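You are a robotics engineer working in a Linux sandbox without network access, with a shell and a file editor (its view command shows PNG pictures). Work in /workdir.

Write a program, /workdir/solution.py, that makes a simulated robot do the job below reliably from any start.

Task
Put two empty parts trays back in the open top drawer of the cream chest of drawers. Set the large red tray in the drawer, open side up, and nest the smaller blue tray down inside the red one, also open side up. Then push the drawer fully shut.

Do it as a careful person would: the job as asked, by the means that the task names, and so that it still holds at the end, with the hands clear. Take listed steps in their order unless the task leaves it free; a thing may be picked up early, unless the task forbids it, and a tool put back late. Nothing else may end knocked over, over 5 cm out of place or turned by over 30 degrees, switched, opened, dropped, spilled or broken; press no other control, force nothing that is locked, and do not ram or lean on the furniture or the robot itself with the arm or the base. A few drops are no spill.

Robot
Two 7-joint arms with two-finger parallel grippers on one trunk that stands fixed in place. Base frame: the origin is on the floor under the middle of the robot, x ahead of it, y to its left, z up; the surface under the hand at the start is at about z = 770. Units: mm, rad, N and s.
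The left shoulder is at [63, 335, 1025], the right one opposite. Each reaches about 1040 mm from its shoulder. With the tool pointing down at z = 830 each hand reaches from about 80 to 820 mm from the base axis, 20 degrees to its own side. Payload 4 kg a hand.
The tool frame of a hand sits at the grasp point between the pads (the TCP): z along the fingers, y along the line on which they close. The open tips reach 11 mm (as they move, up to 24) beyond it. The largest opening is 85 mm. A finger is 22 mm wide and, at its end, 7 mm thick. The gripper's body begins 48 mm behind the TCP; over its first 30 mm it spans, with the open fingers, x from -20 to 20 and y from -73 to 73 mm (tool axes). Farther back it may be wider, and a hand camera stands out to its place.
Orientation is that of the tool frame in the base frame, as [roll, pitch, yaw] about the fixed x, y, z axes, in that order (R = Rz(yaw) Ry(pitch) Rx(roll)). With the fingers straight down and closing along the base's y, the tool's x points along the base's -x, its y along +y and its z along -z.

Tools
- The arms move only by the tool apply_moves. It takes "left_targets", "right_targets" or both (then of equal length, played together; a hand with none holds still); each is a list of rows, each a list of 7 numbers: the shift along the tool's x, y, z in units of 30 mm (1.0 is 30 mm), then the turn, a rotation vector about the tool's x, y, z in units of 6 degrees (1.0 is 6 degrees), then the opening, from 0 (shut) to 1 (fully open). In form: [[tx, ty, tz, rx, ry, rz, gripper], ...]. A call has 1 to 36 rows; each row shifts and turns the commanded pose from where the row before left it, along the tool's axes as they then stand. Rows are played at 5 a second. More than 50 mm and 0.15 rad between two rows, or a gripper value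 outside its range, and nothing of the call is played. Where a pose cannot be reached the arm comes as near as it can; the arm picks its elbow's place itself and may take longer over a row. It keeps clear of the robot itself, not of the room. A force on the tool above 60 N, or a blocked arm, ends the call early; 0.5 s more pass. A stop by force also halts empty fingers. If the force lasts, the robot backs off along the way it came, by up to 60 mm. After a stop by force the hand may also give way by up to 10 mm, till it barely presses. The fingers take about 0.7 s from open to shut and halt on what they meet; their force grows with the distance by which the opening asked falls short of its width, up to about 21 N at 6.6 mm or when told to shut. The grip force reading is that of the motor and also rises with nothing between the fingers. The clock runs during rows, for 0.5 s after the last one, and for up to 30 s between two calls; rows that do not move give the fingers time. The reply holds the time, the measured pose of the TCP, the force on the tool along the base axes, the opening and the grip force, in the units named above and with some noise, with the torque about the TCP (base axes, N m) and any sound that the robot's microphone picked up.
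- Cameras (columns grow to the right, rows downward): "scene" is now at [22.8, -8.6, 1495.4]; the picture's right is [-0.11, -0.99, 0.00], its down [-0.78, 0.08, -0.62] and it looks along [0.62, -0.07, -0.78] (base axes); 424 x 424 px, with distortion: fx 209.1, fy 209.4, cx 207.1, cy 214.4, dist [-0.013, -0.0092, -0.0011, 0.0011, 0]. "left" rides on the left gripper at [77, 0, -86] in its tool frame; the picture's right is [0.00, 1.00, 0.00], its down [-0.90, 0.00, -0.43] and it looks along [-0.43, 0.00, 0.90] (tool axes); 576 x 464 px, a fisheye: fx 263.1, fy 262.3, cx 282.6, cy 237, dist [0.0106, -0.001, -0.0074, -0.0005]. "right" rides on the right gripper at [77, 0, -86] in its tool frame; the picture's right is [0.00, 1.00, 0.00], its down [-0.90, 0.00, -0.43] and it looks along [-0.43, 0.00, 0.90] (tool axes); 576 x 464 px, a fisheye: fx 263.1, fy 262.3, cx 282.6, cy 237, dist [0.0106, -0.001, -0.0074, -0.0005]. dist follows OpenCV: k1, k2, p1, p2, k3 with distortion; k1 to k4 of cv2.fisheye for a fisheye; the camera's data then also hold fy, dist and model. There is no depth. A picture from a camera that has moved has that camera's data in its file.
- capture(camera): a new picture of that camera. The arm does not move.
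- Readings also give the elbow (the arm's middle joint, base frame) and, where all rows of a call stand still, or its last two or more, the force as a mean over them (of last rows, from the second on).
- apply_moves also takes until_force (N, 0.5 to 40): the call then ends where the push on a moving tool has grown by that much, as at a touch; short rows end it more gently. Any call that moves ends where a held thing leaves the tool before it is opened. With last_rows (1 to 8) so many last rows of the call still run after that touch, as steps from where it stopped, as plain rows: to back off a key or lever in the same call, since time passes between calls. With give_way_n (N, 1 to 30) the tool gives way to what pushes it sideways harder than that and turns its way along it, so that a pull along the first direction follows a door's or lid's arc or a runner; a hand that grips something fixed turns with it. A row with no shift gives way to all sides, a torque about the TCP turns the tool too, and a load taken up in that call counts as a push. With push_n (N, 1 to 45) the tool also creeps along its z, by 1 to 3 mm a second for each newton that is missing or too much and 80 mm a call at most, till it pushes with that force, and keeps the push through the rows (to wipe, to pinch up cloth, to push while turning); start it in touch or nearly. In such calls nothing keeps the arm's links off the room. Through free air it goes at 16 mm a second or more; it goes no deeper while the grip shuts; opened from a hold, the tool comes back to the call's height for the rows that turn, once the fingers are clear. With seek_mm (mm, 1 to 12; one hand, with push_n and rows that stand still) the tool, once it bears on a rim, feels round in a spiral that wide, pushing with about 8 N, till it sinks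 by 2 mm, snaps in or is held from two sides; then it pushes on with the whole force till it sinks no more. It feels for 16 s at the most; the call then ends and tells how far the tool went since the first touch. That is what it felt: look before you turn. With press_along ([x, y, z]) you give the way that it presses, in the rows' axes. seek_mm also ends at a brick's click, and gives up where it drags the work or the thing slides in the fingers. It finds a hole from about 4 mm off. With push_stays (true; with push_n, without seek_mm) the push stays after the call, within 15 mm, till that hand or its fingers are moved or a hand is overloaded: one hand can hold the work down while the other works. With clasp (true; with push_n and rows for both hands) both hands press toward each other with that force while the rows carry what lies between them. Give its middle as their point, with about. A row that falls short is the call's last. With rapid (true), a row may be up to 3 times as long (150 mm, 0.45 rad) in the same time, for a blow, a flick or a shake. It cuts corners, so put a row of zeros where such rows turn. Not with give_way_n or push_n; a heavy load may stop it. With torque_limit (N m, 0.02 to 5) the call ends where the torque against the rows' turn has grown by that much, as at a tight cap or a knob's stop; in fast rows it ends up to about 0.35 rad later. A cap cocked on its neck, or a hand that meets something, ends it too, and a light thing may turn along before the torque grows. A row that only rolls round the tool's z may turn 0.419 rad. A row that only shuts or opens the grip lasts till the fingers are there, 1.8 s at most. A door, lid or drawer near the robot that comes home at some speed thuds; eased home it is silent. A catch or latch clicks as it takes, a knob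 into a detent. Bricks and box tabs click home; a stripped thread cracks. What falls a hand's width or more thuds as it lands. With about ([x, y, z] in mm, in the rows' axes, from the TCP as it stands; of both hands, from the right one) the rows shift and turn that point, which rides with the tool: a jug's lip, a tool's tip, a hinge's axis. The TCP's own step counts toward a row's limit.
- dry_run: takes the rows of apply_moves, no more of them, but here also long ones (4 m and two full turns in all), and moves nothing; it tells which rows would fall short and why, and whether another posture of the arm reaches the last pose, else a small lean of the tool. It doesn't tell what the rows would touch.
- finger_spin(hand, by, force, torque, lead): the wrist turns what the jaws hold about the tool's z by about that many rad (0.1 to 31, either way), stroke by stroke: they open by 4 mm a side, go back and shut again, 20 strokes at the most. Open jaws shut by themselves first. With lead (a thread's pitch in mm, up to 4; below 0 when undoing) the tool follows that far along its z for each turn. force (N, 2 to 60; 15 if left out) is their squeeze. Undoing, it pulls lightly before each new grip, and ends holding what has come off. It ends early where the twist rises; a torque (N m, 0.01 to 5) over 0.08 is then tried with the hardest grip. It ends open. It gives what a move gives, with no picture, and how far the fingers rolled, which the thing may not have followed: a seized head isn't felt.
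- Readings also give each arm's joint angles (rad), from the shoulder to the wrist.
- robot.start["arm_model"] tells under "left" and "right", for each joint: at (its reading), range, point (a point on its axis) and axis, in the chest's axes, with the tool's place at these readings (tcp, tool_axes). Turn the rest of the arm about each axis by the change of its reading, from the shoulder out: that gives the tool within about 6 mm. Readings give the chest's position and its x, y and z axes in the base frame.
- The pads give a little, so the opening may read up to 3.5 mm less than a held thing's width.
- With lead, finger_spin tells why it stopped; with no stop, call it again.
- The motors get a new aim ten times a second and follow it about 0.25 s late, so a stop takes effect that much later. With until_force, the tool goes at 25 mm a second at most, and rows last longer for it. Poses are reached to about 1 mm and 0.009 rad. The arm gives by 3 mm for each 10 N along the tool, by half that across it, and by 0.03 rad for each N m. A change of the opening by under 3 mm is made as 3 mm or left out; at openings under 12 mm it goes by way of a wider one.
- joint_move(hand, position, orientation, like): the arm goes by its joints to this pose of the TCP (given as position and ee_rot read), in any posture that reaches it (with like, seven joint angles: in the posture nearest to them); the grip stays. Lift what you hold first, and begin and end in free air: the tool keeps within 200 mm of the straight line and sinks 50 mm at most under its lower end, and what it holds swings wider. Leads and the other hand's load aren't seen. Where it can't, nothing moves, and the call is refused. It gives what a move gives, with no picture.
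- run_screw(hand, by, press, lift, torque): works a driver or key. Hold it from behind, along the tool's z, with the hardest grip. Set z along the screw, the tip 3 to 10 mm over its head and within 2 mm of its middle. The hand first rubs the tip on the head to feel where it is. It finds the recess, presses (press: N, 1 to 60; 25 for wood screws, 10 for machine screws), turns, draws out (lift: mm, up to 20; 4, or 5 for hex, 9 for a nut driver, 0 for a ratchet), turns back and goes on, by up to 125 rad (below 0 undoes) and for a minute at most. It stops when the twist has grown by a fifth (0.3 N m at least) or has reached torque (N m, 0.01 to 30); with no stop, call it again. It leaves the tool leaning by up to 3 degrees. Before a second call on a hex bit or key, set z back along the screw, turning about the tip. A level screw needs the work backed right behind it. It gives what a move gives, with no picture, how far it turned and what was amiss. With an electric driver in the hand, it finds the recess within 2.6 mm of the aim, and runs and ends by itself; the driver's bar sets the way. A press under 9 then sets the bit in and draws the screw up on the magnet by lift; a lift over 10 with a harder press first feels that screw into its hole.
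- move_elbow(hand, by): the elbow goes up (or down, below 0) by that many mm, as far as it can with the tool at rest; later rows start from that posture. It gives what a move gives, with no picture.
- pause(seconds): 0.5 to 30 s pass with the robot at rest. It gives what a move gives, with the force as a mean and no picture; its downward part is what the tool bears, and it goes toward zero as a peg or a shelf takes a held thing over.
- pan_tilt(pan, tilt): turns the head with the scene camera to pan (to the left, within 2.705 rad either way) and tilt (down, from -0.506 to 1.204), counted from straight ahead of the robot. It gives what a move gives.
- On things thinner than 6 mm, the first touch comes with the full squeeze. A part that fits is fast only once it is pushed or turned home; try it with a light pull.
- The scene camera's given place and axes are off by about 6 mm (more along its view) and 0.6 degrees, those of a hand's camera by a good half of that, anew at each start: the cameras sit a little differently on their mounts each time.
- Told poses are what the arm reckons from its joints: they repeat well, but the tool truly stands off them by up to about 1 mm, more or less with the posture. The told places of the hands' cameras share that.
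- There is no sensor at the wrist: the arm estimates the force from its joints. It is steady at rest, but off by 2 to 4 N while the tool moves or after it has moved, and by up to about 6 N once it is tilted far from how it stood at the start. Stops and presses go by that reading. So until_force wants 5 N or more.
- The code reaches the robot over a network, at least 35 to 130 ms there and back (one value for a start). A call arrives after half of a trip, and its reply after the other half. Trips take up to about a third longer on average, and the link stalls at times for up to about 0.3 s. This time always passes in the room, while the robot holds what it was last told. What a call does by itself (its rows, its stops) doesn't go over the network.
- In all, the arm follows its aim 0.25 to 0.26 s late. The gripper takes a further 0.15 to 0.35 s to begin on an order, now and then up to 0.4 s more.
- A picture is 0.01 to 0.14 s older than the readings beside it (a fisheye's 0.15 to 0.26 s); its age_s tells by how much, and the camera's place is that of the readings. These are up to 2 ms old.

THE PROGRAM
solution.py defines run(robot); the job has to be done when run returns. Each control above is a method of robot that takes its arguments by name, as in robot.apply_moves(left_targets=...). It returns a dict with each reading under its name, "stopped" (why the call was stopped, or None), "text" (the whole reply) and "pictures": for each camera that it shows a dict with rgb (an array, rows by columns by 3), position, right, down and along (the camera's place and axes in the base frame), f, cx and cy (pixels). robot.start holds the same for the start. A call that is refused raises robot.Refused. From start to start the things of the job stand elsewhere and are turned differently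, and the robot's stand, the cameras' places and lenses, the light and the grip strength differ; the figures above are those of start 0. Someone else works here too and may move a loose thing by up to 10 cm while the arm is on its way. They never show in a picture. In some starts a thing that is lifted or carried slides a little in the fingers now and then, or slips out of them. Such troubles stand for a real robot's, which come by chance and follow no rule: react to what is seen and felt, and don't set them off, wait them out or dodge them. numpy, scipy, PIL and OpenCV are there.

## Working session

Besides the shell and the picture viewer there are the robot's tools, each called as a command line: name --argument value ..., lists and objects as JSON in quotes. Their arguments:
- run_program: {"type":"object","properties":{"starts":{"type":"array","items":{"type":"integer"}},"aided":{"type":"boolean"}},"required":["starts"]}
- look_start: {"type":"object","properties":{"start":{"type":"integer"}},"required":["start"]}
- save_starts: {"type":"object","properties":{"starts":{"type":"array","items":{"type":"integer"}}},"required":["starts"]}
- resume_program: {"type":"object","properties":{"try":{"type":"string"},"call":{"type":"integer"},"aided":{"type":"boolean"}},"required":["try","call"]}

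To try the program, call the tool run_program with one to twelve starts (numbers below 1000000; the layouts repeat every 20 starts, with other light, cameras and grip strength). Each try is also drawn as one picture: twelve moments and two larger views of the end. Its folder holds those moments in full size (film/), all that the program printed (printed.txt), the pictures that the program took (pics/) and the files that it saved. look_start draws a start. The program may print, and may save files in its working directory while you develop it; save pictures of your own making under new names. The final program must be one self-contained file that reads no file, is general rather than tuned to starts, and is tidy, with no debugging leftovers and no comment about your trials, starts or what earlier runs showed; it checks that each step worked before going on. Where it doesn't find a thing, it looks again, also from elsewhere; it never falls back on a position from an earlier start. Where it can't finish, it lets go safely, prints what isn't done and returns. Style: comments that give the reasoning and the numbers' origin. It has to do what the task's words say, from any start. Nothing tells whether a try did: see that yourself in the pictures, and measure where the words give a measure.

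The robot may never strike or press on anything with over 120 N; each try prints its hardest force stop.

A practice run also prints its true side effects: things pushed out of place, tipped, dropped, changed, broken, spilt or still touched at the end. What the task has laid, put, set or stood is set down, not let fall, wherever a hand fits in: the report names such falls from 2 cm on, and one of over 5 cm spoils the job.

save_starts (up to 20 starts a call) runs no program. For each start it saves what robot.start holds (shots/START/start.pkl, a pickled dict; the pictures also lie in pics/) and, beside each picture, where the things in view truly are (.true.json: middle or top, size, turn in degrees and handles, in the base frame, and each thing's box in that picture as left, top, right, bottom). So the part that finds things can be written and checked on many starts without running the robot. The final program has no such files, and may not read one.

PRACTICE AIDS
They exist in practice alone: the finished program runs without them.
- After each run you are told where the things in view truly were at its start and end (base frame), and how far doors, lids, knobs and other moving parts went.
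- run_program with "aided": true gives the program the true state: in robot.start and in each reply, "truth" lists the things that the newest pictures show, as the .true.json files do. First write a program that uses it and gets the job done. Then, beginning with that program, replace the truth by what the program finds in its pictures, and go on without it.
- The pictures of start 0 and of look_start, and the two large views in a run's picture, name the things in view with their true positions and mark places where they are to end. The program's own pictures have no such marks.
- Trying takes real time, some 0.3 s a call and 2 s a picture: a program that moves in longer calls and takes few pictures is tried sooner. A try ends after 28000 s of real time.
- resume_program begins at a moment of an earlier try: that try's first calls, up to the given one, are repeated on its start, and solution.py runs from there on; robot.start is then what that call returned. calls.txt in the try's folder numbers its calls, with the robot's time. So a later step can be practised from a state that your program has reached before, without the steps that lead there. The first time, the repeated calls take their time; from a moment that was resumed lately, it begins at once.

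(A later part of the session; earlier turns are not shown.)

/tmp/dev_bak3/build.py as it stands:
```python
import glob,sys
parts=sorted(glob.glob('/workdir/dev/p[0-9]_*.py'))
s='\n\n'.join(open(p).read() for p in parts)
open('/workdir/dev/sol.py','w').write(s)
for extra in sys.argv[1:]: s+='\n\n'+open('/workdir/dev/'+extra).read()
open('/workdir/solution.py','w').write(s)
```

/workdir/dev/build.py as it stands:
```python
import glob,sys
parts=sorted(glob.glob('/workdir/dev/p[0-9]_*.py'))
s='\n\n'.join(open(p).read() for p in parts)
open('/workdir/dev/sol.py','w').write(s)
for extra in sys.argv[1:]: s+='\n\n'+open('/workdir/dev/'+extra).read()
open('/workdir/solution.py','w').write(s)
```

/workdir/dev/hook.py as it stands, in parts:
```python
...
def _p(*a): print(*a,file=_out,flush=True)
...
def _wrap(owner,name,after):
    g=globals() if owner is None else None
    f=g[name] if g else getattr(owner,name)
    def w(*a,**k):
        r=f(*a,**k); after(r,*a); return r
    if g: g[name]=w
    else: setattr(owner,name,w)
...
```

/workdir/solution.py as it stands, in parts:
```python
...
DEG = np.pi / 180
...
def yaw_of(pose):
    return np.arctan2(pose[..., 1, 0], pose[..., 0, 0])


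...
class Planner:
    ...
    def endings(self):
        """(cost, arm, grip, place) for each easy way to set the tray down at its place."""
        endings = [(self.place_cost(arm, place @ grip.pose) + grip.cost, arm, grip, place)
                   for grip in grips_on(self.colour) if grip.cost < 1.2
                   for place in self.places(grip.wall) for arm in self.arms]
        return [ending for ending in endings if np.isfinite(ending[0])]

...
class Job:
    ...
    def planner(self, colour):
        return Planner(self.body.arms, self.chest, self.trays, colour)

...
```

```bash
cd /workdir && python3 - <<'EOF'
import glob,os,subprocess
files=[]
for r in ['022_start113','022_start114','023_start69348','023_start92613','023_start58227']:
    calls=[l.split() for l in open(f'runs/{r}/calls.txt')]
    pics=sorted(p for p in glob.glob(f'runs/{r}/pics/*.png') if not os.path.basename(p).startswith('000'))
    caps=[i for i,c in enumerate(calls) if c[3]=='capture']
    assert len(caps)==len(pics)
    sv=[p for i,p in zip(caps,pics) if calls[i-1][3]=='joint_move']
    print(r,[os.path.basename(p) for p in sv])
    files+= (sv+[pics[-1]]*6)[:6]
    if '58227' in r: print([ (calls[i][0],os.path.basename(p)) for i,p in zip(caps,pics)])
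from PIL import Image, ImageDraw
w=250
M=Image.new('RGB',(w*6,w*5))
for k,f in enumerate(files):
    if k%6 and f==files[k-1]: continue
    im=Image.open(f).convert('RGB'); im.thumbnail((w,w),Image.LANCZOS); ImageDraw.Draw(im).text((2,2),f[14:].replace('pics/',''),fill='yellow'); M.paste(im,(k%6*w,k//6*w))
M.save('/tmp/m.png')
EOF
```

```text
022_start113 ['024_scene.png', '047_scene.png', '084_scene.png', '099_scene.png', '118_scene.png']
022_start114 ['024_scene.png', '044_scene.png', '076_scene.png', '096_scene.png']
023_start69348 ['024_scene.png', '051_scene.png', '075_scene.png', '089_scene.png', '103_scene.png']
023_start92613 ['023_scene.png', '046_scene.png', '083_scene.png', '105_scene.png']
023_start58227 ['024_scene.png', '051_scene.png', '067_scene.png']
[('6', '008_scene.png'), ('8', '010_scene.png'), ('10', '012_scene.png'), ('11', '013_left.png'), ('12', '014_right.png'), ('14', '017_right.png'), ('16', '020_right.png'), ('19', '024_scene.png'), ('21', '027_scene.png'), ('22', '028_right.png'), ('24', '030_scene.png'), ('25', '031_right.png'), ('30', '037_scene.png'), ('31', '038_right.png'), ('38', '047_scene.png'), ('39', '048_right.png'), ('42', '051_scene.png'), ('44', '054_scene.png'), ('45', '055_right.png'), ('54', '067_scene.png'), ('56', '070_scene.png'), ('57', '071_right.png'), ('62', '077_scene.png'), ('63', '078_right.png'), ('65', '081_scene.png'), ('67', '083_right.png'), ('72', '089_scene.png'), ('73', '090_right.png'), ('77', '095_scene.png'), ('78', '096_right.png')]
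```

View /tmp/m.png

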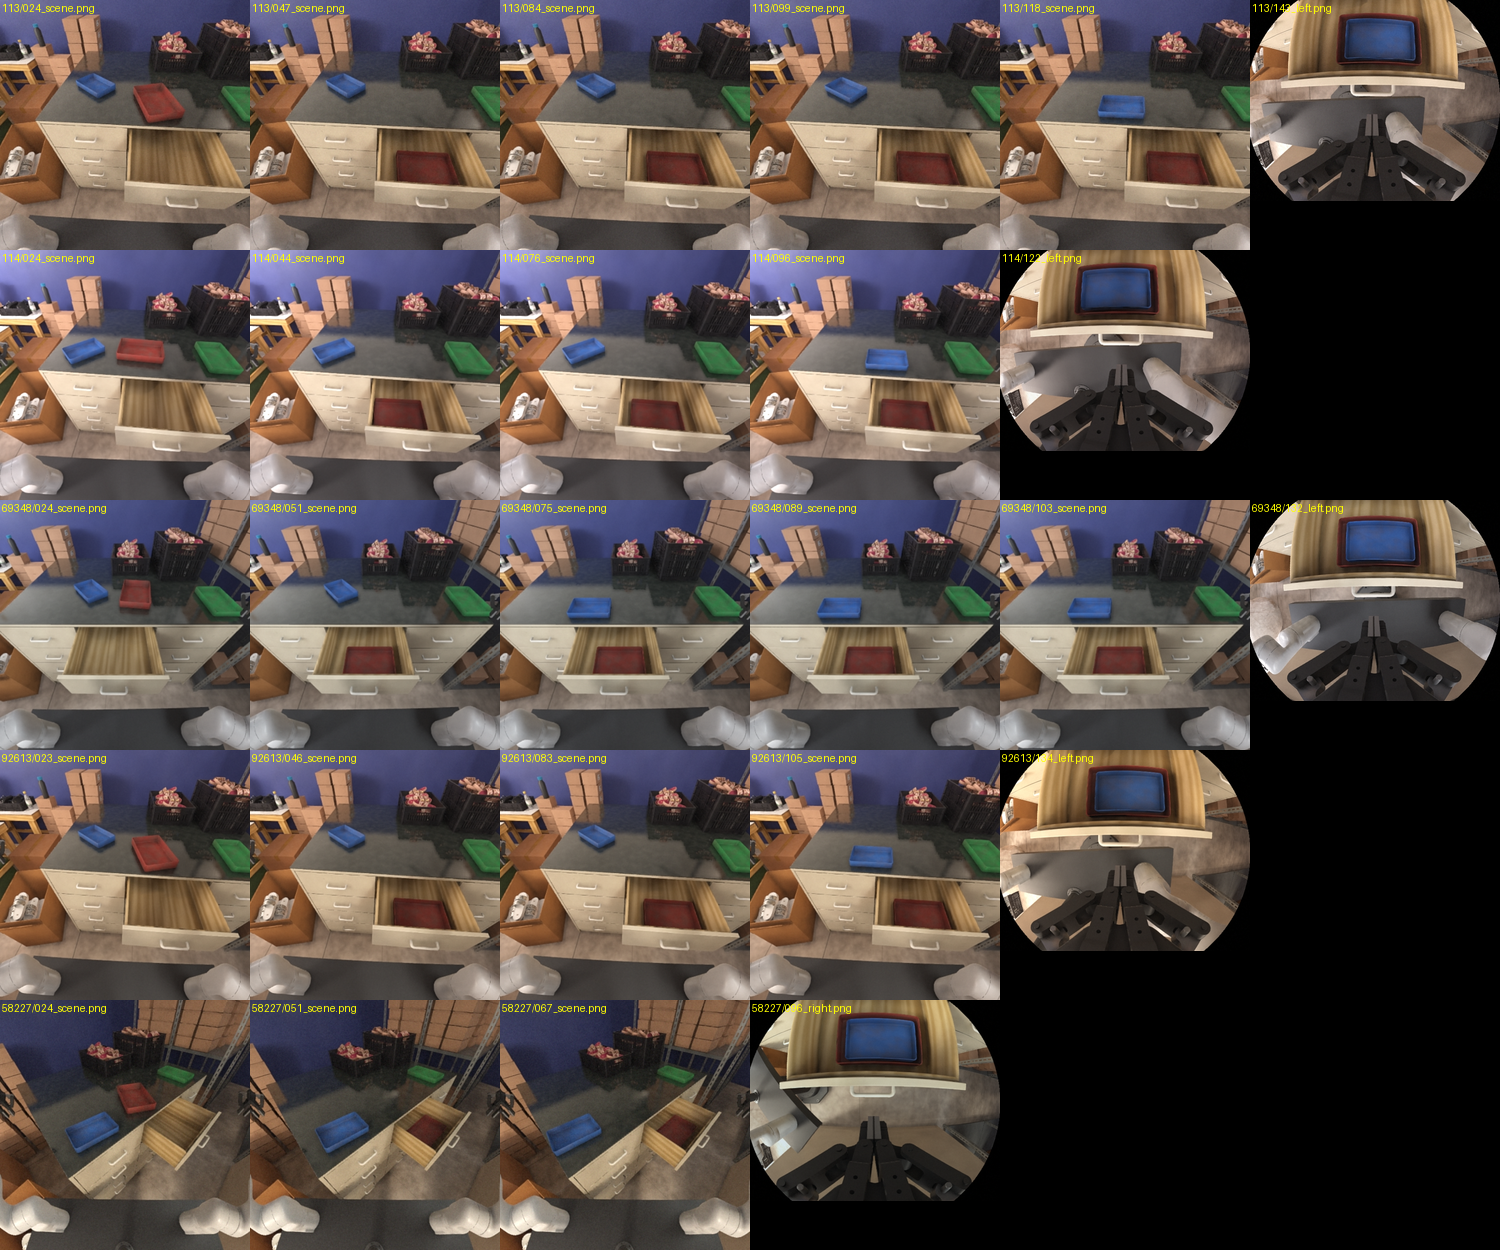

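```bash
cd /workdir && cp solution.py /tmp/solution_24of24.py && cat >> dev/hook.py <<'EOF'
def _nt(r,j):
    s=''
    if 'red' in j.trays:
        l=inv(j.chest.pose)@j.trays['red']; s='red local %s yaw %.1f out %.1f endings %d'%(l[:3,3],yaw_of(l)/DEG,j.chest.out,len(j.planner('blue').endings()))
        _LOG.append(dict(state=dict(chest=tuple(j.chest),trays=dict(j.trays))))
    _p('NEXT',r,j.stowed,s)
_wrap(Job,'next_tray',_nt)
EOF
python3 dev/build.py hook.py; cat dev/show.sh
```

```text
#!/bin/bash
# show.sh run start [grep pattern]
d=/workdir/runs/$(printf %03d $1)_start$2; echo "== $d"
sed "s/ q \[[^]]*\]//; s/stopped in row/STOP/; s/ ([a-z]* hand): the force on the tool changed.*asked.*commanded[a-z ]*//; s/  */ /g; s/\[ /[/g; s/'scene', //; s/\([0-9][0-9][0-9]\)\.[0-9]\?/\1/g; s/'//g" $d/dbg.txt | grep -E "${3:-.}" | grep -v green | cut -c1-${4:-170}
```

run_program --starts '[113,114,92613]' --aided true

```text
start 113: the program ran to its end; ended at 228 s after 105 calls; force stops 0; side effects: none; picture: runs/024_start113/film.png
truly, at the start (base frame, mm): reject tray middle [717.0, -167.0, 1027.0], turned -166.0 degrees; insole chest second column first drawer inside top [489.0, -245.0, 774.0], turned 178.0 degrees; strap tray middle [903.0, 227.0, 1022.0], turned 48.0 degrees; insole chest second column first drawer middle [461.0, -244.0, 832.0], slid to 300.0 (shut 0.0, open 420.0)
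truly, at the end (base frame, mm): reject tray middle [700.0, -275.0, 799.0], turned 88.0 degrees; strap tray middle [698.0, -279.0, 798.0], turned 88.0 degrees; insole chest second column first drawer middle [761.0, -255.0, 832.0], slid to -0.0 (shut 0.0, open 420.0); passed sample tray middle [722.0, -706.0, 1022.0], turned 178.0 degrees
truly, parts that move: insole chest second column first drawer slides from 0 (shut) to 420 (open) mm: 300 at the start, -0 to 300 on the way, -0 at the end; insole chest second column second drawer slides from 0 (shut) to 420 (open) mm: 0 at the start, 0 to 0 on the way, 0 at the end; insole chest first column first drawer slides from 0 (shut) to 420 (open) mm: 0 at the start, 0 to 0 on the way, 0 at the end; insole chest first column second drawer slides from 0 (shut) to 420 (open) mm: 0 at the start, 0 to 0 on the way, 0 at the end
Trying again: the tray slipped out of the fingers.
Done: the trays are nested in the drawer, and the drawer is shut.

start 114: the program ran to its end; ended at 168 s after 77 calls; force stops 0; side effects: none; picture: runs/024_start114/film.png
truly, at the start (base frame, mm): reject tray middle [751.0, -102.0, 1021.0], turned -97.0 degrees; insole chest second column first drawer inside top [475.0, -217.0, 768.0], turned 177.0 degrees; strap tray middle [746.0, 287.0, 1016.0], turned -52.0 degrees; insole chest second column first drawer middle [447.0, -215.0, 826.0], slid to 300.0 (shut 0.0, open 420.0)
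truly, at the end (base frame, mm): reject tray middle [679.0, -254.0, 793.0], turned -93.0 degrees; strap tray middle [678.0, -256.0, 792.0], turned -93.0 degrees; insole chest second column first drawer middle [746.0, -233.0, 826.0], slid to -0.0 (shut 0.0, open 420.0); passed sample tray middle [703.0, -594.0, 1016.0], turned 177.0 degrees
truly, parts that move: insole chest second column first drawer slides from 0 (shut) to 420 (open) mm: 300 at the start, -0 to 300 on the way, -0 at the end; insole chest first column first drawer slides from 0 (shut) to 420 (open) mm: 0 at the start, 0 to 0 on the way, 0 at the end
Done: the trays are nested in the drawer, and the drawer is shut.

start 92613: the program ran to its end; ended at 236 s after 106 calls; force stops 0; side effects: none; picture: runs/024_start92613/film.png
truly, at the start (base frame, mm): reject tray middle [717.0, -167.0, 1023.0], turned -166.0 degrees; insole chest second column first drawer inside top [489.0, -245.0, 770.0], turned 178.0 degrees; strap tray middle [903.0, 227.0, 1018.0], turned 48.0 degrees; insole chest second column first drawer middle [461.0, -244.0, 829.0], slid to 300.0 (shut 0.0, open 420.0)
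truly, at the end (base frame, mm): reject tray middle [699.0, -276.0, 795.0], turned 88.0 degrees; strap tray middle [697.0, -280.0, 794.0], turned 87.0 degrees; insole chest second column first drawer middle [761.0, -255.0, 829.0], slid to -0.0 (shut 0.0, open 420.0); passed sample tray middle [722.0, -706.0, 1018.0], turned 178.0 degrees
truly, parts that move: insole chest second column first drawer slides from 0 (shut) to 420 (open) mm: 300 at the start, -0 to 300 on the way, -0 at the end; insole chest second column second drawer slides from 0 (shut) to 420 (open) mm: 0 at the start, 0 to 0 on the way, 0 at the end; insole chest first column first drawer slides from 0 (shut) to 420 (open) mm: 0 at the start, 0 to 0 on the way, 0 at the end; insole chest first column second drawer slides from 0 (shut) to 420 (open) mm: 0 at the start, 0 to 0 on the way, 0 at the end
Trying again: the tray slipped out of the fingers.
Done: the trays are nested in the drawer, and the drawer is shut.
```

```bash
cd /workdir && for s in 113 114 92613; do dev/show.sh 24 $s 'NEXT|PLAN|find red|chest|LEVEL' 190 | head -18; done; python3 - <<'EOF'
import glob,os
from PIL import Image, ImageDraw
rows=[]
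for r,a,b in [('022_start113',34,84),('022_start114',30,76),('023_start92613',33,83)]:
    calls=[l.split() for l in open(f'runs/{r}/calls.txt')]
    pics=sorted(p for p in glob.glob(f'runs/{r}/pics/*.png') if not os.path.basename(p).startswith('000'))
    it=iter(pics)
    print(r,' '.join((os.path.basename(next(it))[:-4] if c[3]=='capture' else c[3][0]+c[1]) for c in calls[:76]))
    rows.append([p for p in pics if a<=int(os.path.basename(p)[:3])<b and 'scene' not in p])
w=290;h=235
M=Image.new('RGB',(w*5,h*6))
for j,row in enumerate(rows):
  for k,f in enumerate(row[:10]):
    im=Image.open(f).convert('RGB'); im.thumbnail((w,w),Image.LANCZOS); ImageDraw.Draw(im).text((2,2),f[14:].replace('pics/',''),fill='yellow'); M.paste(im,(k%5*w,(2*j+k//5)*h))
M.save('/tmp/m.png')
EOF
```

```text
== /workdir/runs/024_start113
chest [scene] [513 -237 1004] yaw 178 out 297 sup 0.83 ERR [12.1 -8.3 2.9] yaw 0.2 out -2.4
chest [scene] [412 -20.9 999] yaw 127 out 414 sup 0.07 ERR [121 -221 -2.6] yaw -49.9 out 114
chest [scene] [355 -206 1000] yaw 137 out 183 sup 0.12 ERR [171 -33.2 -1.7] yaw -40.5 out -116
chest [left, right, right, right] [527 -244 1001] yaw 177 out 303 sup 0.88 ERR [-2.7 -2.5 -0.7] yaw 0.1 out 3.9
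find red [scene, scene] at [707 -161 1026] yaw -166 tilt 0.0 ERR [-9.5 5.1 -0.6] yaw -0.2 truetilt 0 sup 0.99
NEXT red [] red local [-176 -88.7 0. ] yaw 15.9 out 303 endings 0
find red [scene] at [703 -168 1026] yaw -166 tilt 0.0 ERR [-13.5 -1.2 -0.8] yaw -0.2 truetilt 0 sup 1.00
NEXT red [] red local [-172 -82.3 0. ] yaw 15.9 out 303 endings 0
PLAN red right w0 lean0 s0 op44 final (129,23,-90)
find red [right] at [717 -166 1026] yaw -166 tilt 0.0 ERR [0. 0.3 -0.9] yaw 0.2 truetilt 0 sup 1.00
find red [right] at [718 -166 1026] yaw -166 tilt 0.0 ERR [1.3 0.5 -0.9] yaw 0.2 truetilt 0 sup 1.00
find red [right] at [719 -164 1025] yaw -165 tilt 0.0 ERR [1. 1.5 -1.2] yaw 0.7 truetilt 0 sup 0.97
LEVEL 1000 err -1.8
find red [right] at [397 -263 796] yaw 88 tilt 0.0 ERR [-2.4 0.1 -2.6] yaw 0.1 truetilt 0 sup 1.00
NEXT blue [red] red local [129 24.7 -228 ] yaw -89.8 out 303 endings 42
find red [scene] at [394 -266 797] yaw 88 tilt 0.0 ERR [-5.4 -2.9 -1.9] yaw -0.2 truetilt 0 sup 1.00
NEXT blue [red] red local [129 24.7 -228 ] yaw -89.8 out 303 endings 42
== /workdir/runs/024_start114
chest [scene] [512 -215 1003] yaw 176 out 301 sup 0.77 ERR [-1.3 -4. 7.8] yaw -0.4 out 1.8
chest [scene] [514 -217 1003 ] yaw 175 out 303 sup 0.77 ERR [-3.2 -1.6 7. ] yaw -0.6 out 3.1
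chest [scene] [361 646 999] yaw -145 out 112 sup 0.25 ERR [202 -854 3.2] yaw 38.2 out -187
chest [left, right, right, right] [517 -218 990 ] yaw 176 out 315 sup 0.85 ERR [-6.8 -0.9 -6. ] yaw 0.5 out 15.0
find red [scene, scene] at [766 -107 1015] yaw -98 tilt 0.0 ERR [15.3 -5.1 -5.5] yaw -0.6 truetilt 0 sup 1.00
NEXT red [] red local [-242 -124 0. ] yaw 85.5 out 315 endings 0
find red [scene] at [753 -102 1014] yaw -97 tilt 0.0 ERR [2. -0.1 -6.3] yaw -0.1 truetilt 0 sup 1.00
NEXT red [] red local [-228 -129 0. ] yaw 85.9 out 315 endings 0
PLAN red left w2 lean30 s24 op44 final (135,23,89)
find red [left] at [753 -98.3 1015 ] yaw -97 tilt 0.0 ERR [2.8 3.7 -6. ] yaw -0.3 truetilt 0 sup 0.98
find red [left] at [753 -95.8 1014] yaw -97 tilt 0.0 ERR [2.5 2.2 -6.4] yaw -0.2 truetilt 0 sup 1.00
LEVEL 993 err -2.2
find red [left] at [379 -234 789] yaw -93 tilt 0.0 ERR [0.7 2. -3.3] yaw 0.3 truetilt 0 sup 0.99
NEXT blue [red] red local [137 22.7 -228 ] yaw 90.4 out 315 endings 62
find red [scene] at [365 -238 790] yaw -93 tilt 0.0 ERR [-13.5 -2.8 -2.3] yaw 0.3 truetilt 0 sup 1.00
NEXT blue [red] red local [137 22.7 -228 ] yaw 90.4 out 315 endings 62
PLAN blue left w2 lean10 s0 op44 final (137,27,90)
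== /workdir/runs/024_start92613
chest [scene] [520 -233 1001] yaw 177 out 294 sup 0.84 ERR [5.2 -12.9 3.5] yaw -0.4 out -5.4
chest [scene] [437 27.6 1001 ] yaw 125 out 396 sup 0.07 ERR [97.8 -270 3. ] yaw -52.7 out 96.6
chest [scene] [552 42.2 998] yaw 132 out 438 sup 0.10 ERR [-17. -289 0.9] yaw -45.5 out 138
chest [left, right, right, right] [526 -245 999] yaw 177 out 303 sup 0.88 ERR [-1.1 -1.2 1.4] yaw -0.0 out 3.8
find red [scene, scene] at [706 -166 1023] yaw -166 tilt 0.0 ERR [-10.7 0.9 0.9] yaw -0.3 truetilt 0 sup 0.99
NEXT red [] red local [-177 -85.9 0. ] yaw 15.9 out 303 endings 0
find red [scene] at [701 -169 1024] yaw -166 tilt 0.0 ERR [-16. -2.7 1.3] yaw -0.2 truetilt 0 sup 0.98
NEXT red [] red local [-172 -82.1 0. ] yaw 16.0 out 303 endings 0
PLAN red right w0 lean0 s0 op44 final (129,23,-90)
find red [right] at [716 -169 1023] yaw -166 tilt 0.0 ERR [-1. -2.1 0.3] yaw 0.2 truetilt 0 sup 1.00
find red [right] at [716 -169 1023] yaw -166 tilt 0.0 ERR [-0.8 -2.3 0.2] yaw 0.1 truetilt 0 sup 1.00
find red [right] at [716 -168 1023] yaw -166 tilt 0.0 ERR [0.8 -1.6 0.7] yaw 0.3 truetilt 0 sup 0.97
LEVEL 996 err -2.0
NEXT red [] 
find red [scene] at [705 -171 1020] yaw -166 tilt 0.0 ERR [-9.3 -4.7 -2.1] yaw 0.2 truetilt 0 sup 1.00
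NEXT red [] red local [-176 -80.2 0. ] yaw 16.4 out 303 endings 0
PLAN red right w0 lean0 s0 op44 final (129,23,-90)
022_start113 a2.0 j9.7 a11.8 j19.7 p21.1 008_scene p23.3 010_scene p25.0 012_scene 013_left 014_right a31.5 017_right a37.4 020_right a40.4 j45.5 024_scene a50.8 027_scene 028_right a52.3 030_scene 031_right a55.9 a59.2 a60.4 a62.6 037_scene 038_right a68.0 a71.8 a74.1 a76.9 j80.2 047_scene a85.2 049_right a91.0 053_right a93.8 j98.9 a105.7 a106.9 a114.7 a117.9 063_scene 064_left a121.5 a124.6 a126.0 a128.0 070_scene 071_left a130.1 a131.2 a135.3 a137.0 a139.0 a141.4 079_scene 080_left a143.4 j150.1 084_scene a154.9 086_scene 087_left a158.9 a162.4 a163.6 a165.5 093_scene 094_left a167.6
022_start114 a1.8 j9.5 a11.5 j19.4 p20.9 008_scene p23.0 010_scene p24.6 012_scene 013_left 014_right a30.9 017_right a36.8 020_right a39.8 j44.9 024_scene a49.6 026_scene 027_left a50.9 029_scene 030_left a54.7 a58.2 a59.4 a61.4 036_scene 037_left a64.1 a67.5 a69.6 j74.5 044_scene a77.9 046_right a83.7 049_right a89.8 a91.0 a98.7 a101.7 056_scene 057_right a105.2 a108.3 a109.5 a111.5 063_scene 064_right a113.1 a114.4 a118.0 a119.7 a121.7 a123.8 072_scene 073_right a125.9 j128.3 076_scene a132.2 078_scene 079_left a136.0 a139.4 a140.6 a142.5 085_scene 086_left a144.3 a147.2 a151.3 a153.1
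023_start92613 a2.0 j9.6 a11.6 j20.1 p21.5 008_scene p23.8 010_scene p25.5 012_scene 013_left 014_right a29.9 016_right a35.8 019_right a38.7 j43.3 023_scene a48.6 026_scene 027_right a50.9 029_scene 030_right a54.6 a58.1 a59.5 a61.5 036_scene 037_right a67.0 a70.8 a73.0 a75.8 j78.9 046_scene a84.0 048_right a89.9 052_right a92.6 j97.8 a104.6 a105.9 a113.8 a117.0 062_scene 063_left a120.9 a124.1 a125.6 a127.5 069_scene 070_left a129.5 a130.7 a134.8 a136.7 a138.7 a140.8 078_scene 079_left a143.0 j149.7 083_scene a154.7 085_scene 086_left a156.2 088_scene 089_left a160.1 a163.3 a164.5 a166.7
```

View /tmp/m.png

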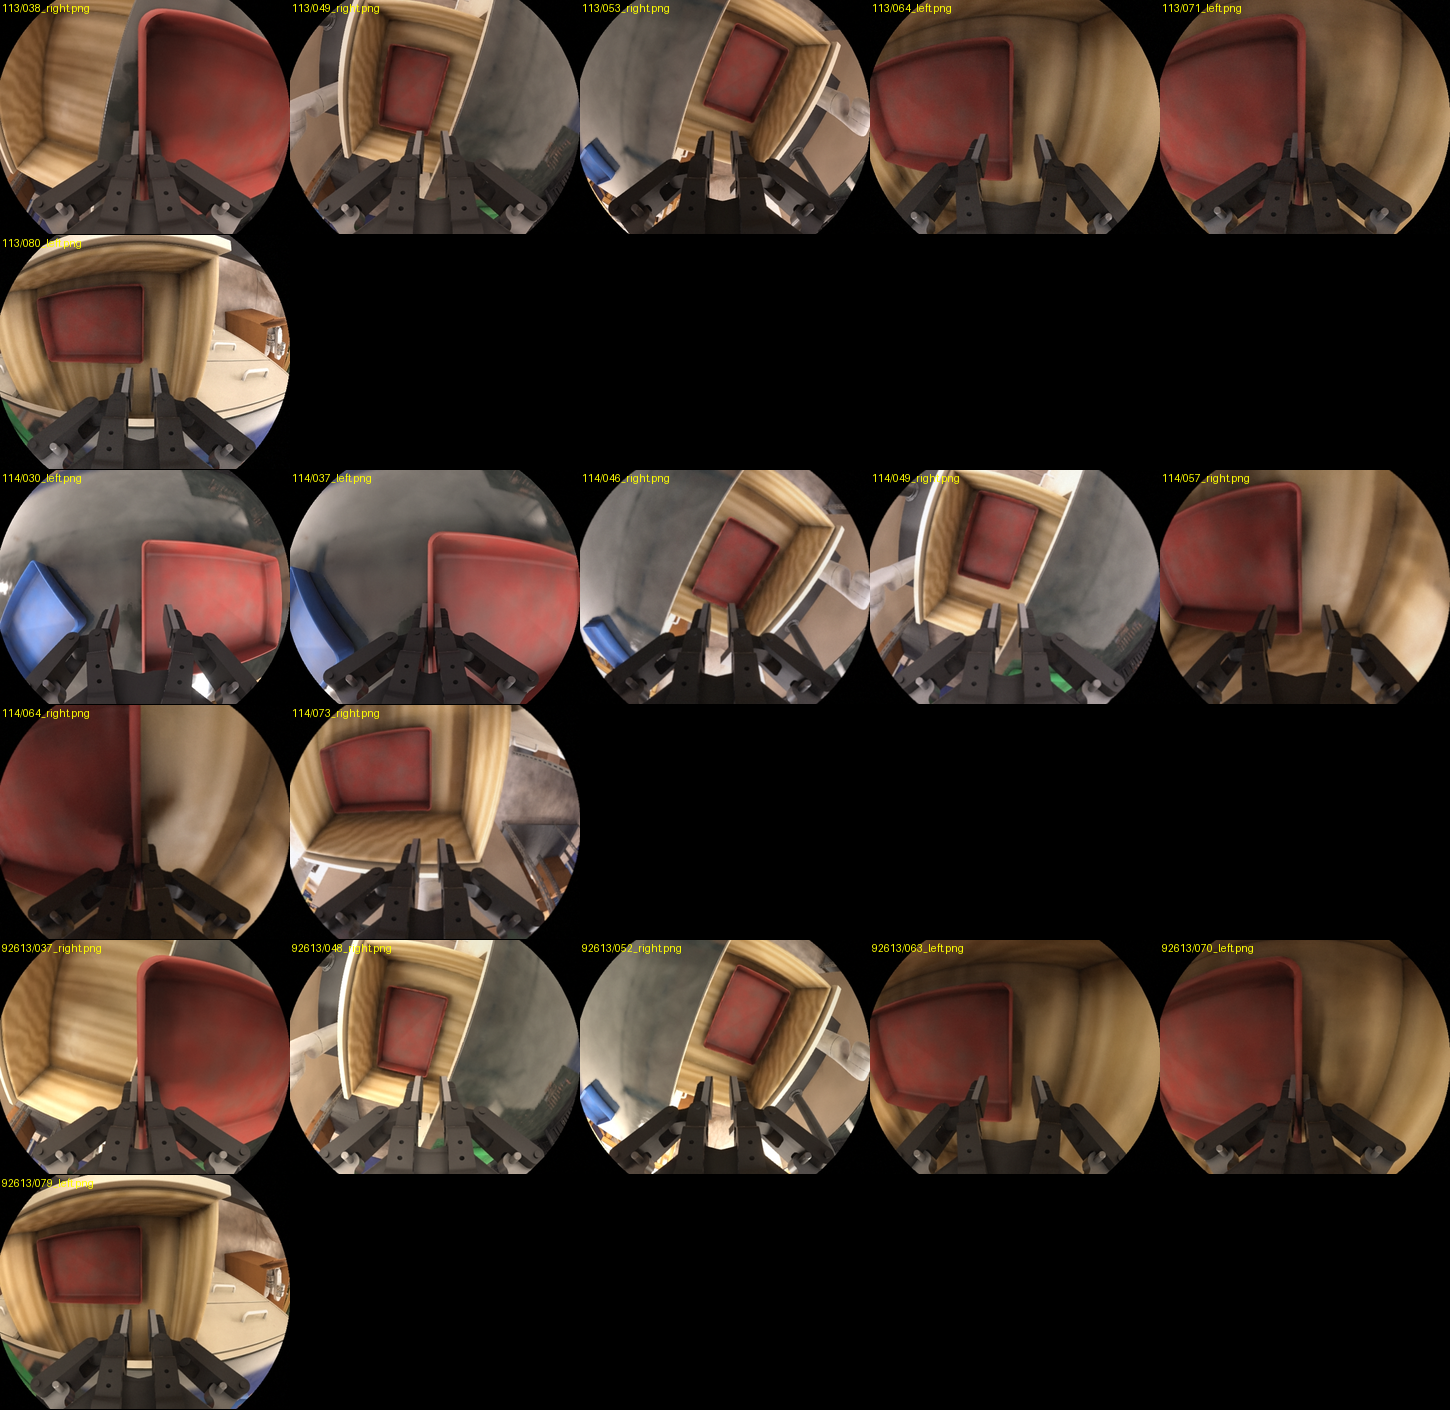

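```bash
cd /workdir && for s in 113 114 92613; do grep -A6 LEVEL runs/024_start$s/dbg.txt | sed "s/ q \[[^]]*\]//" | cut -c1-220 | head -24; echo; done; for r in 022_start113 024_start113 022_start114 024_start114 023_start92613; do echo $r $(sed -n 29,38p runs/$r/calls.txt | awk '{printf "%s:%s:%s ",$1,$2,substr($4,1,3)}'); done
cat > solution.py <<'EOF'
def run(robot):
    s=robot.start
    print(s['stopped']); print([l for l in s['text'].split('\n') if not any(k in l for k in ('joint','elbow','chest','head','ee_rot'))])
    for c in ('scene','left','right'): robot.capture(camera=c)
EOF
```

```text
LEVEL 1000.2 err -1.8
  #32 t67 r 23  [ 642.5 -124.1 1099.6] F [ 1.1 -0.5 -0.5] op 4.1  
CONVEY err [-0.3 -0.  -0.6] 0.4 deg
  #33 t71 r 16  [ 402. -115.  885.] F [ 0.7 -0.8 -0.4] op 4.1  
CONVEY err [ 0.5 -0.3 -0.3] 0.5 deg
  #34 t75 r 24 7 [ 403.  -115.   809.2] F [-0.8 -1.9  1. ] op 4.1 stopped in row 20 (right hand): the force on the tool changed by as much as was asked; the commanded pose now  
  #35 t77 r 4  [ 403.  -114.9  809.1] F [-0.1 -1.5  0.8] op 16.0  
--
LEVEL 1000.0 err -2.0
  #52 t105 l 5  [ 784.6  170.5 1103.8] F [-0.7 -0.6 -0.6] op 0.0 stopped in row 5 (left hand): the held thing left the tool; the commanded pose is now the measured one 
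SETBACK the tray slipped out of the fingers
NEXT blue ['red'] red local [ 129.3   24.7 -227.8] yaw -89.8 out 303.9 endings 42
  #53 t106 l 3  [ 784.5  170.7 1130.2] F [ 0.  -1.9 -0.5] op 16.0  
  #54 t109 l 0  [ 425.   547.4 1165.5] F [-0.2  0.1  1.5] op 16.0  
find red ['scene'] at [ 395.3 -267.2  796.9] yaw 88 tilt 0.0 ERR [-4.7 -3.2 -2.1] yaw -0.1 truetilt 0 sup 1.00
--
LEVEL 998.8 err -3.2
  #65 t128 l 5  [ 787.6  167.8 1103.6] F [ 0.4  0.  -2.9] op 4.1  
CONVEY err [-0.1  0.2  0.5] 0.2 deg
  #66 t131 l 11  [ 657.9  -91.1 1100.8] F [ 1.1  0.4 -1.4] op 4.1  
CONVEY err [ 0.6 -0.6 -0.3] 0.2 deg
  #67 t135 l 21 7 [ 658.6  -92.2 1041.7] F [ 0.7 -0.8  0.6] op 4.1 stopped in row 16 (left hand): the force on the tool changed by as much as was asked; the commanded pose now l 
  #68 t137 l 4  [ 658.6  -92.  1042.1] F [ 0.4 -0.4 -1.3] op 16.0  
--

LEVEL 993.8 err -2.2
  #31 t63 l 10  [ 658.3 -102.7 1096.4] F [ 0.   1.9 -1. ] op 4.1  
CONVEY err [-0.   0.6  0.3] 0.4 deg
  #32 t67 l 16  [413.3 -90.1 875.8] F [ 0.2  0.9 -1.5] op 4.1  
CONVEY err [-0.2  1.2 -0.5] 0.1 deg
  #33 t72 l 24 7 [414.8 -89.4 801.7] F [-0.6 -0.2  0.8] op 4.1 stopped in row 19 (left hand): the force on the tool changed by as much as was asked; the commanded pose now l 
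  #34 t73 l 4  [414.7 -89.4 801.7] F [ 0.5 -0.1 -0.3] op 16.0  
--
LEVEL 994.1 err -1.9
  #54 t104 l 20  [ 530.1 -123.1 1096.3] F [-0.7  0.3 -1.4] op 4.1  
CONVEY err [ 2.1 -0.8  0.7] 0.5 deg
  #56 t107 l 13  [ 385.5 -116.   883.1] F [-1.9  0.5 -0.1] op 4.1  
CONVEY err [-0.1 -0.1 -0.3] 0.2 deg
find red ['scene', 'left'] at [ 377.5 -232.8  791. ] yaw -93 tilt 0.0 ERR [-1.5  3.2 -2. ] yaw 0.0 truetilt 0 sup 1.00
  #58 t112 l 24 7 [ 384.9 -115.   807.6] F [-1.3 -0.6  0.6] op 4.1 stopped in row 19 (left hand): the force on the tool changed by as much as was asked; the commanded pose now l 

LEVEL 996.0 err -2.0
  #32 t64 r 23  [ 561.7 -190.  1097.9] F [-0.9  1.2  0. ] op 0.0 stopped in row 5 (right hand): the held thing left the tool; the commanded pose is now the measured one 
SETBACK the tray slipped out of the fingers
NEXT red [] 
  #33 t66 r 3  [ 561.5 -190.4 1125.9] F [-1.6  1.   1.1] op 16.0  
  #34 t70 r 0  [ 424.5 -547.8 1161. ] F [0.4 3.4 2.2] op 16.0  
find red ['scene'] at [ 705.7 -171.7 1020.9] yaw -166 tilt 0.0 ERR [-9.3 -4.7 -2.1] yaw 0.2 truetilt 0 sup 1.00
--
LEVEL 996.4 err -1.6
  #45 t91 r 23  [ 641.  -125.2 1096.1] F [-2.1  0.7  1.2] op 4.1  
CONVEY err [-0.3 -0.3 -0.3] 0.3 deg
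  #46 t95 r 16  [ 400.9 -114.7  880.1] F [0.  0.8 0.9] op 4.1  
CONVEY err [ 0.2 -1.6  0.1] 0.3 deg
  #47 t100 r 24 7 [ 401.5 -116.3  800.3] F [-0.8  2.4  1.7] op 4.1 stopped in row 20 (right hand): the force on the tool changed by as much as was asked; the commanded pose now  
  #48 t102 r 4  [ 401.5 -116.3  800.3] F [-0.5  2.6  1.1] op 16.0  
--
LEVEL 998.2 err 0.2
  #65 t129 l 5  [ 783.4  170.2 1102.2] F [ 1.  -0.2 -1.8] op 4.1  
CONVEY err [ 0.3  0.1 -0.1] 0.2 deg
  #66 t132 l 11  [ 638.3  -93.1 1099.6] F [ 0.2  1.2 -1.9] op 4.1  
CONVEY err [-0.5  0.7 -0.9] 0.2 deg
  #67 t136 l 21 7 [ 638.   -92.5 1039.5] F [ 0.   1.2 -0.3] op 4.1 stopped in row 16 (left hand): the force on the tool changed by as much as was asked; the commanded pose now l 
  #68 t138 l 4  [ 638.3  -92.2 1039.5] F [0.1 1.3 0.5] op 16.0  
--

022_start113 29:62.6:app 30:62.7:cap 31:62.7:cap 32:68.0:app 33:71.8:app 34:74.1:app 35:76.9:app 36:80.2:joi 37:80.2:cap 38:85.2:app
024_start113 29:61.7:app 30:61.8:cap 31:61.9:cap 32:67.1:app 33:70.9:app 34:75.4:app 35:77.3:app 36:79.2:app 37:81.4:app 38:81.5:cap
022_start114 29:61.4:app 30:61.4:cap 31:61.5:cap 32:64.1:app 33:67.5:app 34:69.6:app 35:74.5:joi 36:74.6:cap 37:77.9:app 38:78.0:cap
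024_start114 29:60.5:cap 30:60.5:cap 31:63.3:app 32:67.1:app 33:71.5:app 34:73.2:app 35:75.2:app 36:77.3:app 37:77.4:cap 38:77.5:cap
023_start92613 29:61.5:app 30:61.6:cap 31:61.7:cap 32:67.0:app 33:70.8:app 34:73.0:app 35:75.8:app 36:78.9:joi 37:79.0:cap 38:84.0:app
```

resume_program --try "022_start113" --call 33 --aided true

```text
start 113: the program ran to its end; ended at 72 s after 3 calls; force stops 0; side effects: reject tray is still touched; picture: runs/025_start113/film.png
truly, at the start (base frame, mm): reject tray middle [717.0, -167.0, 1027.0], turned -166.0 degrees; insole chest second column first drawer inside top [489.0, -245.0, 774.0], turned 178.0 degrees; strap tray middle [903.0, 227.0, 1022.0], turned 48.0 degrees; insole chest second column first drawer middle [461.0, -244.0, 832.0], slid to 300.0 (shut 0.0, open 420.0)
truly, at the end (base frame, mm): reject tray middle [398.0, -264.0, 875.0], turned 88.0 degrees; strap tray middle [903.0, 227.0, 1022.0], turned 48.0 degrees; insole chest second column first drawer middle [461.0, -244.0, 832.0], slid to 300.0 (shut 0.0, open 420.0)
truly, parts that move: insole chest second column first drawer slides from 0 (shut) to 420 (open) mm: 300 at the start, 300 to 300 on the way, 300 at the end
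None
['time_s: 71.8', 'left_position: [425.0, 547.0, 1165.1]', 'left_wrist_force: [-1.7, 0.2, 1.3]', 'left_wrist_torque: [-0.08, -0.24, -0.05]', 'left_opening: 15.6', 'left_finger_force: 0.1', 'right_position: [401.0, -115.1, 886.0]', 'right_wrist_force: [0.6, -0.1, 0.3]', 'right_wrist_torque: [0.23, 0.08, 0.31]', 'right_opening: 4.1', 'right_finger_force: 39.5']
```

resume_program --try "022_start114" --call 33 --aided true

```text
start 114: the program ran to its end; ended at 68 s after 3 calls; force stops 0; side effects: reject tray was dropped, not set down; picture: runs/026_start114/film.png
truly, at the start (base frame, mm): reject tray middle [751.0, -102.0, 1021.0], turned -97.0 degrees; insole chest second column first drawer inside top [475.0, -217.0, 768.0], turned 177.0 degrees; strap tray middle [746.0, 287.0, 1016.0], turned -52.0 degrees; insole chest second column first drawer middle [447.0, -215.0, 826.0], slid to 300.0 (shut 0.0, open 420.0)
truly, at the end (base frame, mm): reject tray middle [393.0, -150.0, 793.0], turned -92.0 degrees; insole chest second column first drawer inside top [475.0, -217.0, 768.0], turned 177.0 degrees; strap tray middle [746.0, 287.0, 1016.0], turned -52.0 degrees; insole chest second column first drawer middle [447.0, -215.0, 826.0], slid to 300.1 (shut 0.0, open 420.0); passed sample tray middle [703.0, -594.0, 1016.0], turned 177.0 degrees
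truly, parts that move: insole chest second column first drawer slides from 0 (shut) to 420 (open) mm: 300 at the start, 300 to 300.1 on the way, 300.1 at the end; insole chest first column first drawer slides from 0 (shut) to 420 (open) mm: 0 at the start, 0 to 0 on the way, 0 at the end
stopped in row 14 (left hand): the held thing left the tool; the commanded pose is now the measured one
['time_s: 67.5', 'left_position: [414.7, -94.0, 948.3]', 'left_wrist_force: [-0.9, 2.6, -0.5]', 'left_wrist_torque: [-0.2, -0.28, -0.04]', 'left_opening: 0.0', 'left_finger_force: 27.0', 'right_position: [427.3, -541.8, 1162.9]', 'right_wrist_force: [-0.5, 0.8, -1.2]', 'right_wrist_torque: [-0.15, -0.2, 0.11]', 'right_opening: 16.0', 'right_finger_force: 0.0', 'stopped in row 14 (left hand): the held thing left the tool; the commanded pose is now the measured one']
```

resume_program --try "023_start92613" --call 33 --aided true

```text
start 92613: the program ran to its end; ended at 71 s after 3 calls; force stops 0; side effects: reject tray is still touched; picture: runs/027_start92613/film.png
truly, at the start (base frame, mm): reject tray middle [717.0, -167.0, 1023.0], turned -166.0 degrees; insole chest second column first drawer inside top [489.0, -245.0, 770.0], turned 178.0 degrees; strap tray middle [903.0, 227.0, 1018.0], turned 48.0 degrees; insole chest second column first drawer middle [461.0, -244.0, 829.0], slid to 300.0 (shut 0.0, open 420.0)
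truly, at the end (base frame, mm): reject tray middle [394.0, -269.0, 875.0], turned 88.0 degrees; strap tray middle [903.0, 227.0, 1018.0], turned 48.0 degrees; insole chest second column first drawer middle [461.0, -244.0, 829.0], slid to 300.0 (shut 0.0, open 420.0)
truly, parts that move: insole chest second column first drawer slides from 0 (shut) to 420 (open) mm: 300 at the start, 300 to 300 on the way, 300 at the end
None
['time_s: 70.8', 'left_position: [425.2, 546.9, 1165.4]', 'left_wrist_force: [1.3, -0.4, -0.3]', 'left_wrist_torque: [0.14, 0.25, 0.03]', 'left_opening: 16.0', 'left_finger_force: 0.0', 'right_position: [399.2, -120.5, 884.7]', 'right_wrist_force: [1.3, 2.1, -2.2]', 'right_wrist_torque: [-0.18, 0.08, 0.23]', 'right_opening: 4.1', 'right_finger_force: 24.1']
```

resume_program --try "022_start113" --call 34 --aided true

```text
start 113: the program ran to its end; ended at 77 s after 3 calls; force stops 0; side effects: reject tray is still touched; picture: runs/028_start113/film.png
truly, at the start (base frame, mm): reject tray middle [717.0, -167.0, 1027.0], turned -166.0 degrees; insole chest second column first drawer inside top [489.0, -245.0, 774.0], turned 178.0 degrees; strap tray middle [903.0, 227.0, 1022.0], turned 48.0 degrees; insole chest second column first drawer middle [461.0, -244.0, 832.0], slid to 300.0 (shut 0.0, open 420.0)
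truly, at the end (base frame, mm): reject tray middle [401.0, -264.0, 799.0], turned 88.0 degrees; insole chest second column first drawer inside top [489.0, -245.0, 774.0], turned 178.0 degrees; strap tray middle [903.0, 227.0, 1022.0], turned 48.0 degrees; insole chest second column first drawer middle [461.0, -244.0, 832.0], slid to 300.0 (shut 0.0, open 420.0); insole chest second column second drawer middle [761.0, -255.0, 611.0], slid to 0.0 (shut 0.0, open 420.0)
truly, parts that move: insole chest second column first drawer slides from 0 (shut) to 420 (open) mm: 300 at the start, 300 to 300 on the way, 300 at the end; insole chest second column second drawer slides from 0 (shut) to 420 (open) mm: 0 at the start, 0 to 0 on the way, 0 at the end
stopped in row 20 (right hand): the force on the tool changed by as much as was asked; the commanded pose now lies on the row's line, as far along as the tool got
['time_s: 76.5', 'left_position: [424.9, 547.0, 1165.1]', 'left_wrist_force: [-1.8, 0.3, 0.9]', 'left_wrist_torque: [-0.14, -0.21, -0.03]', 'left_opening: 15.6', 'left_finger_force: 0.1', 'right_position: [402.9, -115.5, 803.6]', 'right_wrist_force: [-0.1, -0.8, 1.2]', 'right_wrist_torque: [0.05, -0.19, 0.17]', 'right_opening: 4.1', 'right_finger_force: 39.5', "stopped in row 20 (right hand): the force on the tool changed by as much as was asked; the commanded pose now lies on the row's line, as far along as the tool got"]
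```

resume_program --try "023_start92613" --call 34 --aided true

```text
start 92613: the program ran to its end; ended at 76 s after 3 calls; force stops 0; side effects: reject tray is still touched; picture: runs/029_start92613/film.png
truly, at the start (base frame, mm): reject tray middle [717.0, -167.0, 1023.0], turned -166.0 degrees; insole chest second column first drawer inside top [489.0, -245.0, 770.0], turned 178.0 degrees; strap tray middle [903.0, 227.0, 1018.0], turned 48.0 degrees; insole chest second column first drawer middle [461.0, -244.0, 829.0], slid to 300.0 (shut 0.0, open 420.0)
truly, at the end (base frame, mm): reject tray middle [397.0, -269.0, 795.0], turned 88.0 degrees; insole chest second column first drawer inside top [489.0, -245.0, 770.0], turned 178.0 degrees; strap tray middle [903.0, 227.0, 1018.0], turned 48.0 degrees; insole chest second column first drawer middle [461.0, -244.0, 829.0], slid to 300.0 (shut 0.0, open 420.0); insole chest second column second drawer middle [761.0, -255.0, 608.0], slid to 0.0 (shut 0.0, open 420.0)
truly, parts that move: insole chest second column first drawer slides from 0 (shut) to 420 (open) mm: 300 at the start, 300 to 300 on the way, 300 at the end; insole chest second column second drawer slides from 0 (shut) to 420 (open) mm: 0 at the start, 0 to 0 on the way, 0 at the end
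stopped in row 20 (right hand): the force on the tool changed by as much as was asked; the commanded pose now lies on the row's line, as far along as the tool got
['time_s: 75.5', 'left_position: [425.2, 546.9, 1165.4]', 'left_wrist_force: [1.2, -0.5, -0.4]', 'left_wrist_torque: [0.14, 0.24, 0.04]', 'left_opening: 16.0', 'left_finger_force: 0.0', 'right_position: [400.4, -120.5, 800.3]', 'right_wrist_force: [-0.6, 1.8, 1.0]', 'right_wrist_torque: [-0.07, -0.32, 0.08]', 'right_opening: 4.1', 'right_finger_force: 24.1', "stopped in row 20 (right hand): the force on the tool changed by as much as was asked; the commanded pose now lies on the row's line, as far along as the tool got"]
```

```bash
cd /workdir && python3 dev/build.py && md5sum solution.py /tmp/solution_24of24.py && grep -c "truth\|pickle\|open(" solution.py; ls
```

```text
16f5a4bb8506b7939134af4ab4bd64c8  solution.py
16f5a4bb8506b7939134af4ab4bd64c8  /tmp/solution_24of24.py
0
dev
m0.png
m1.png
pics
runs
shots
solution.py
start0
```

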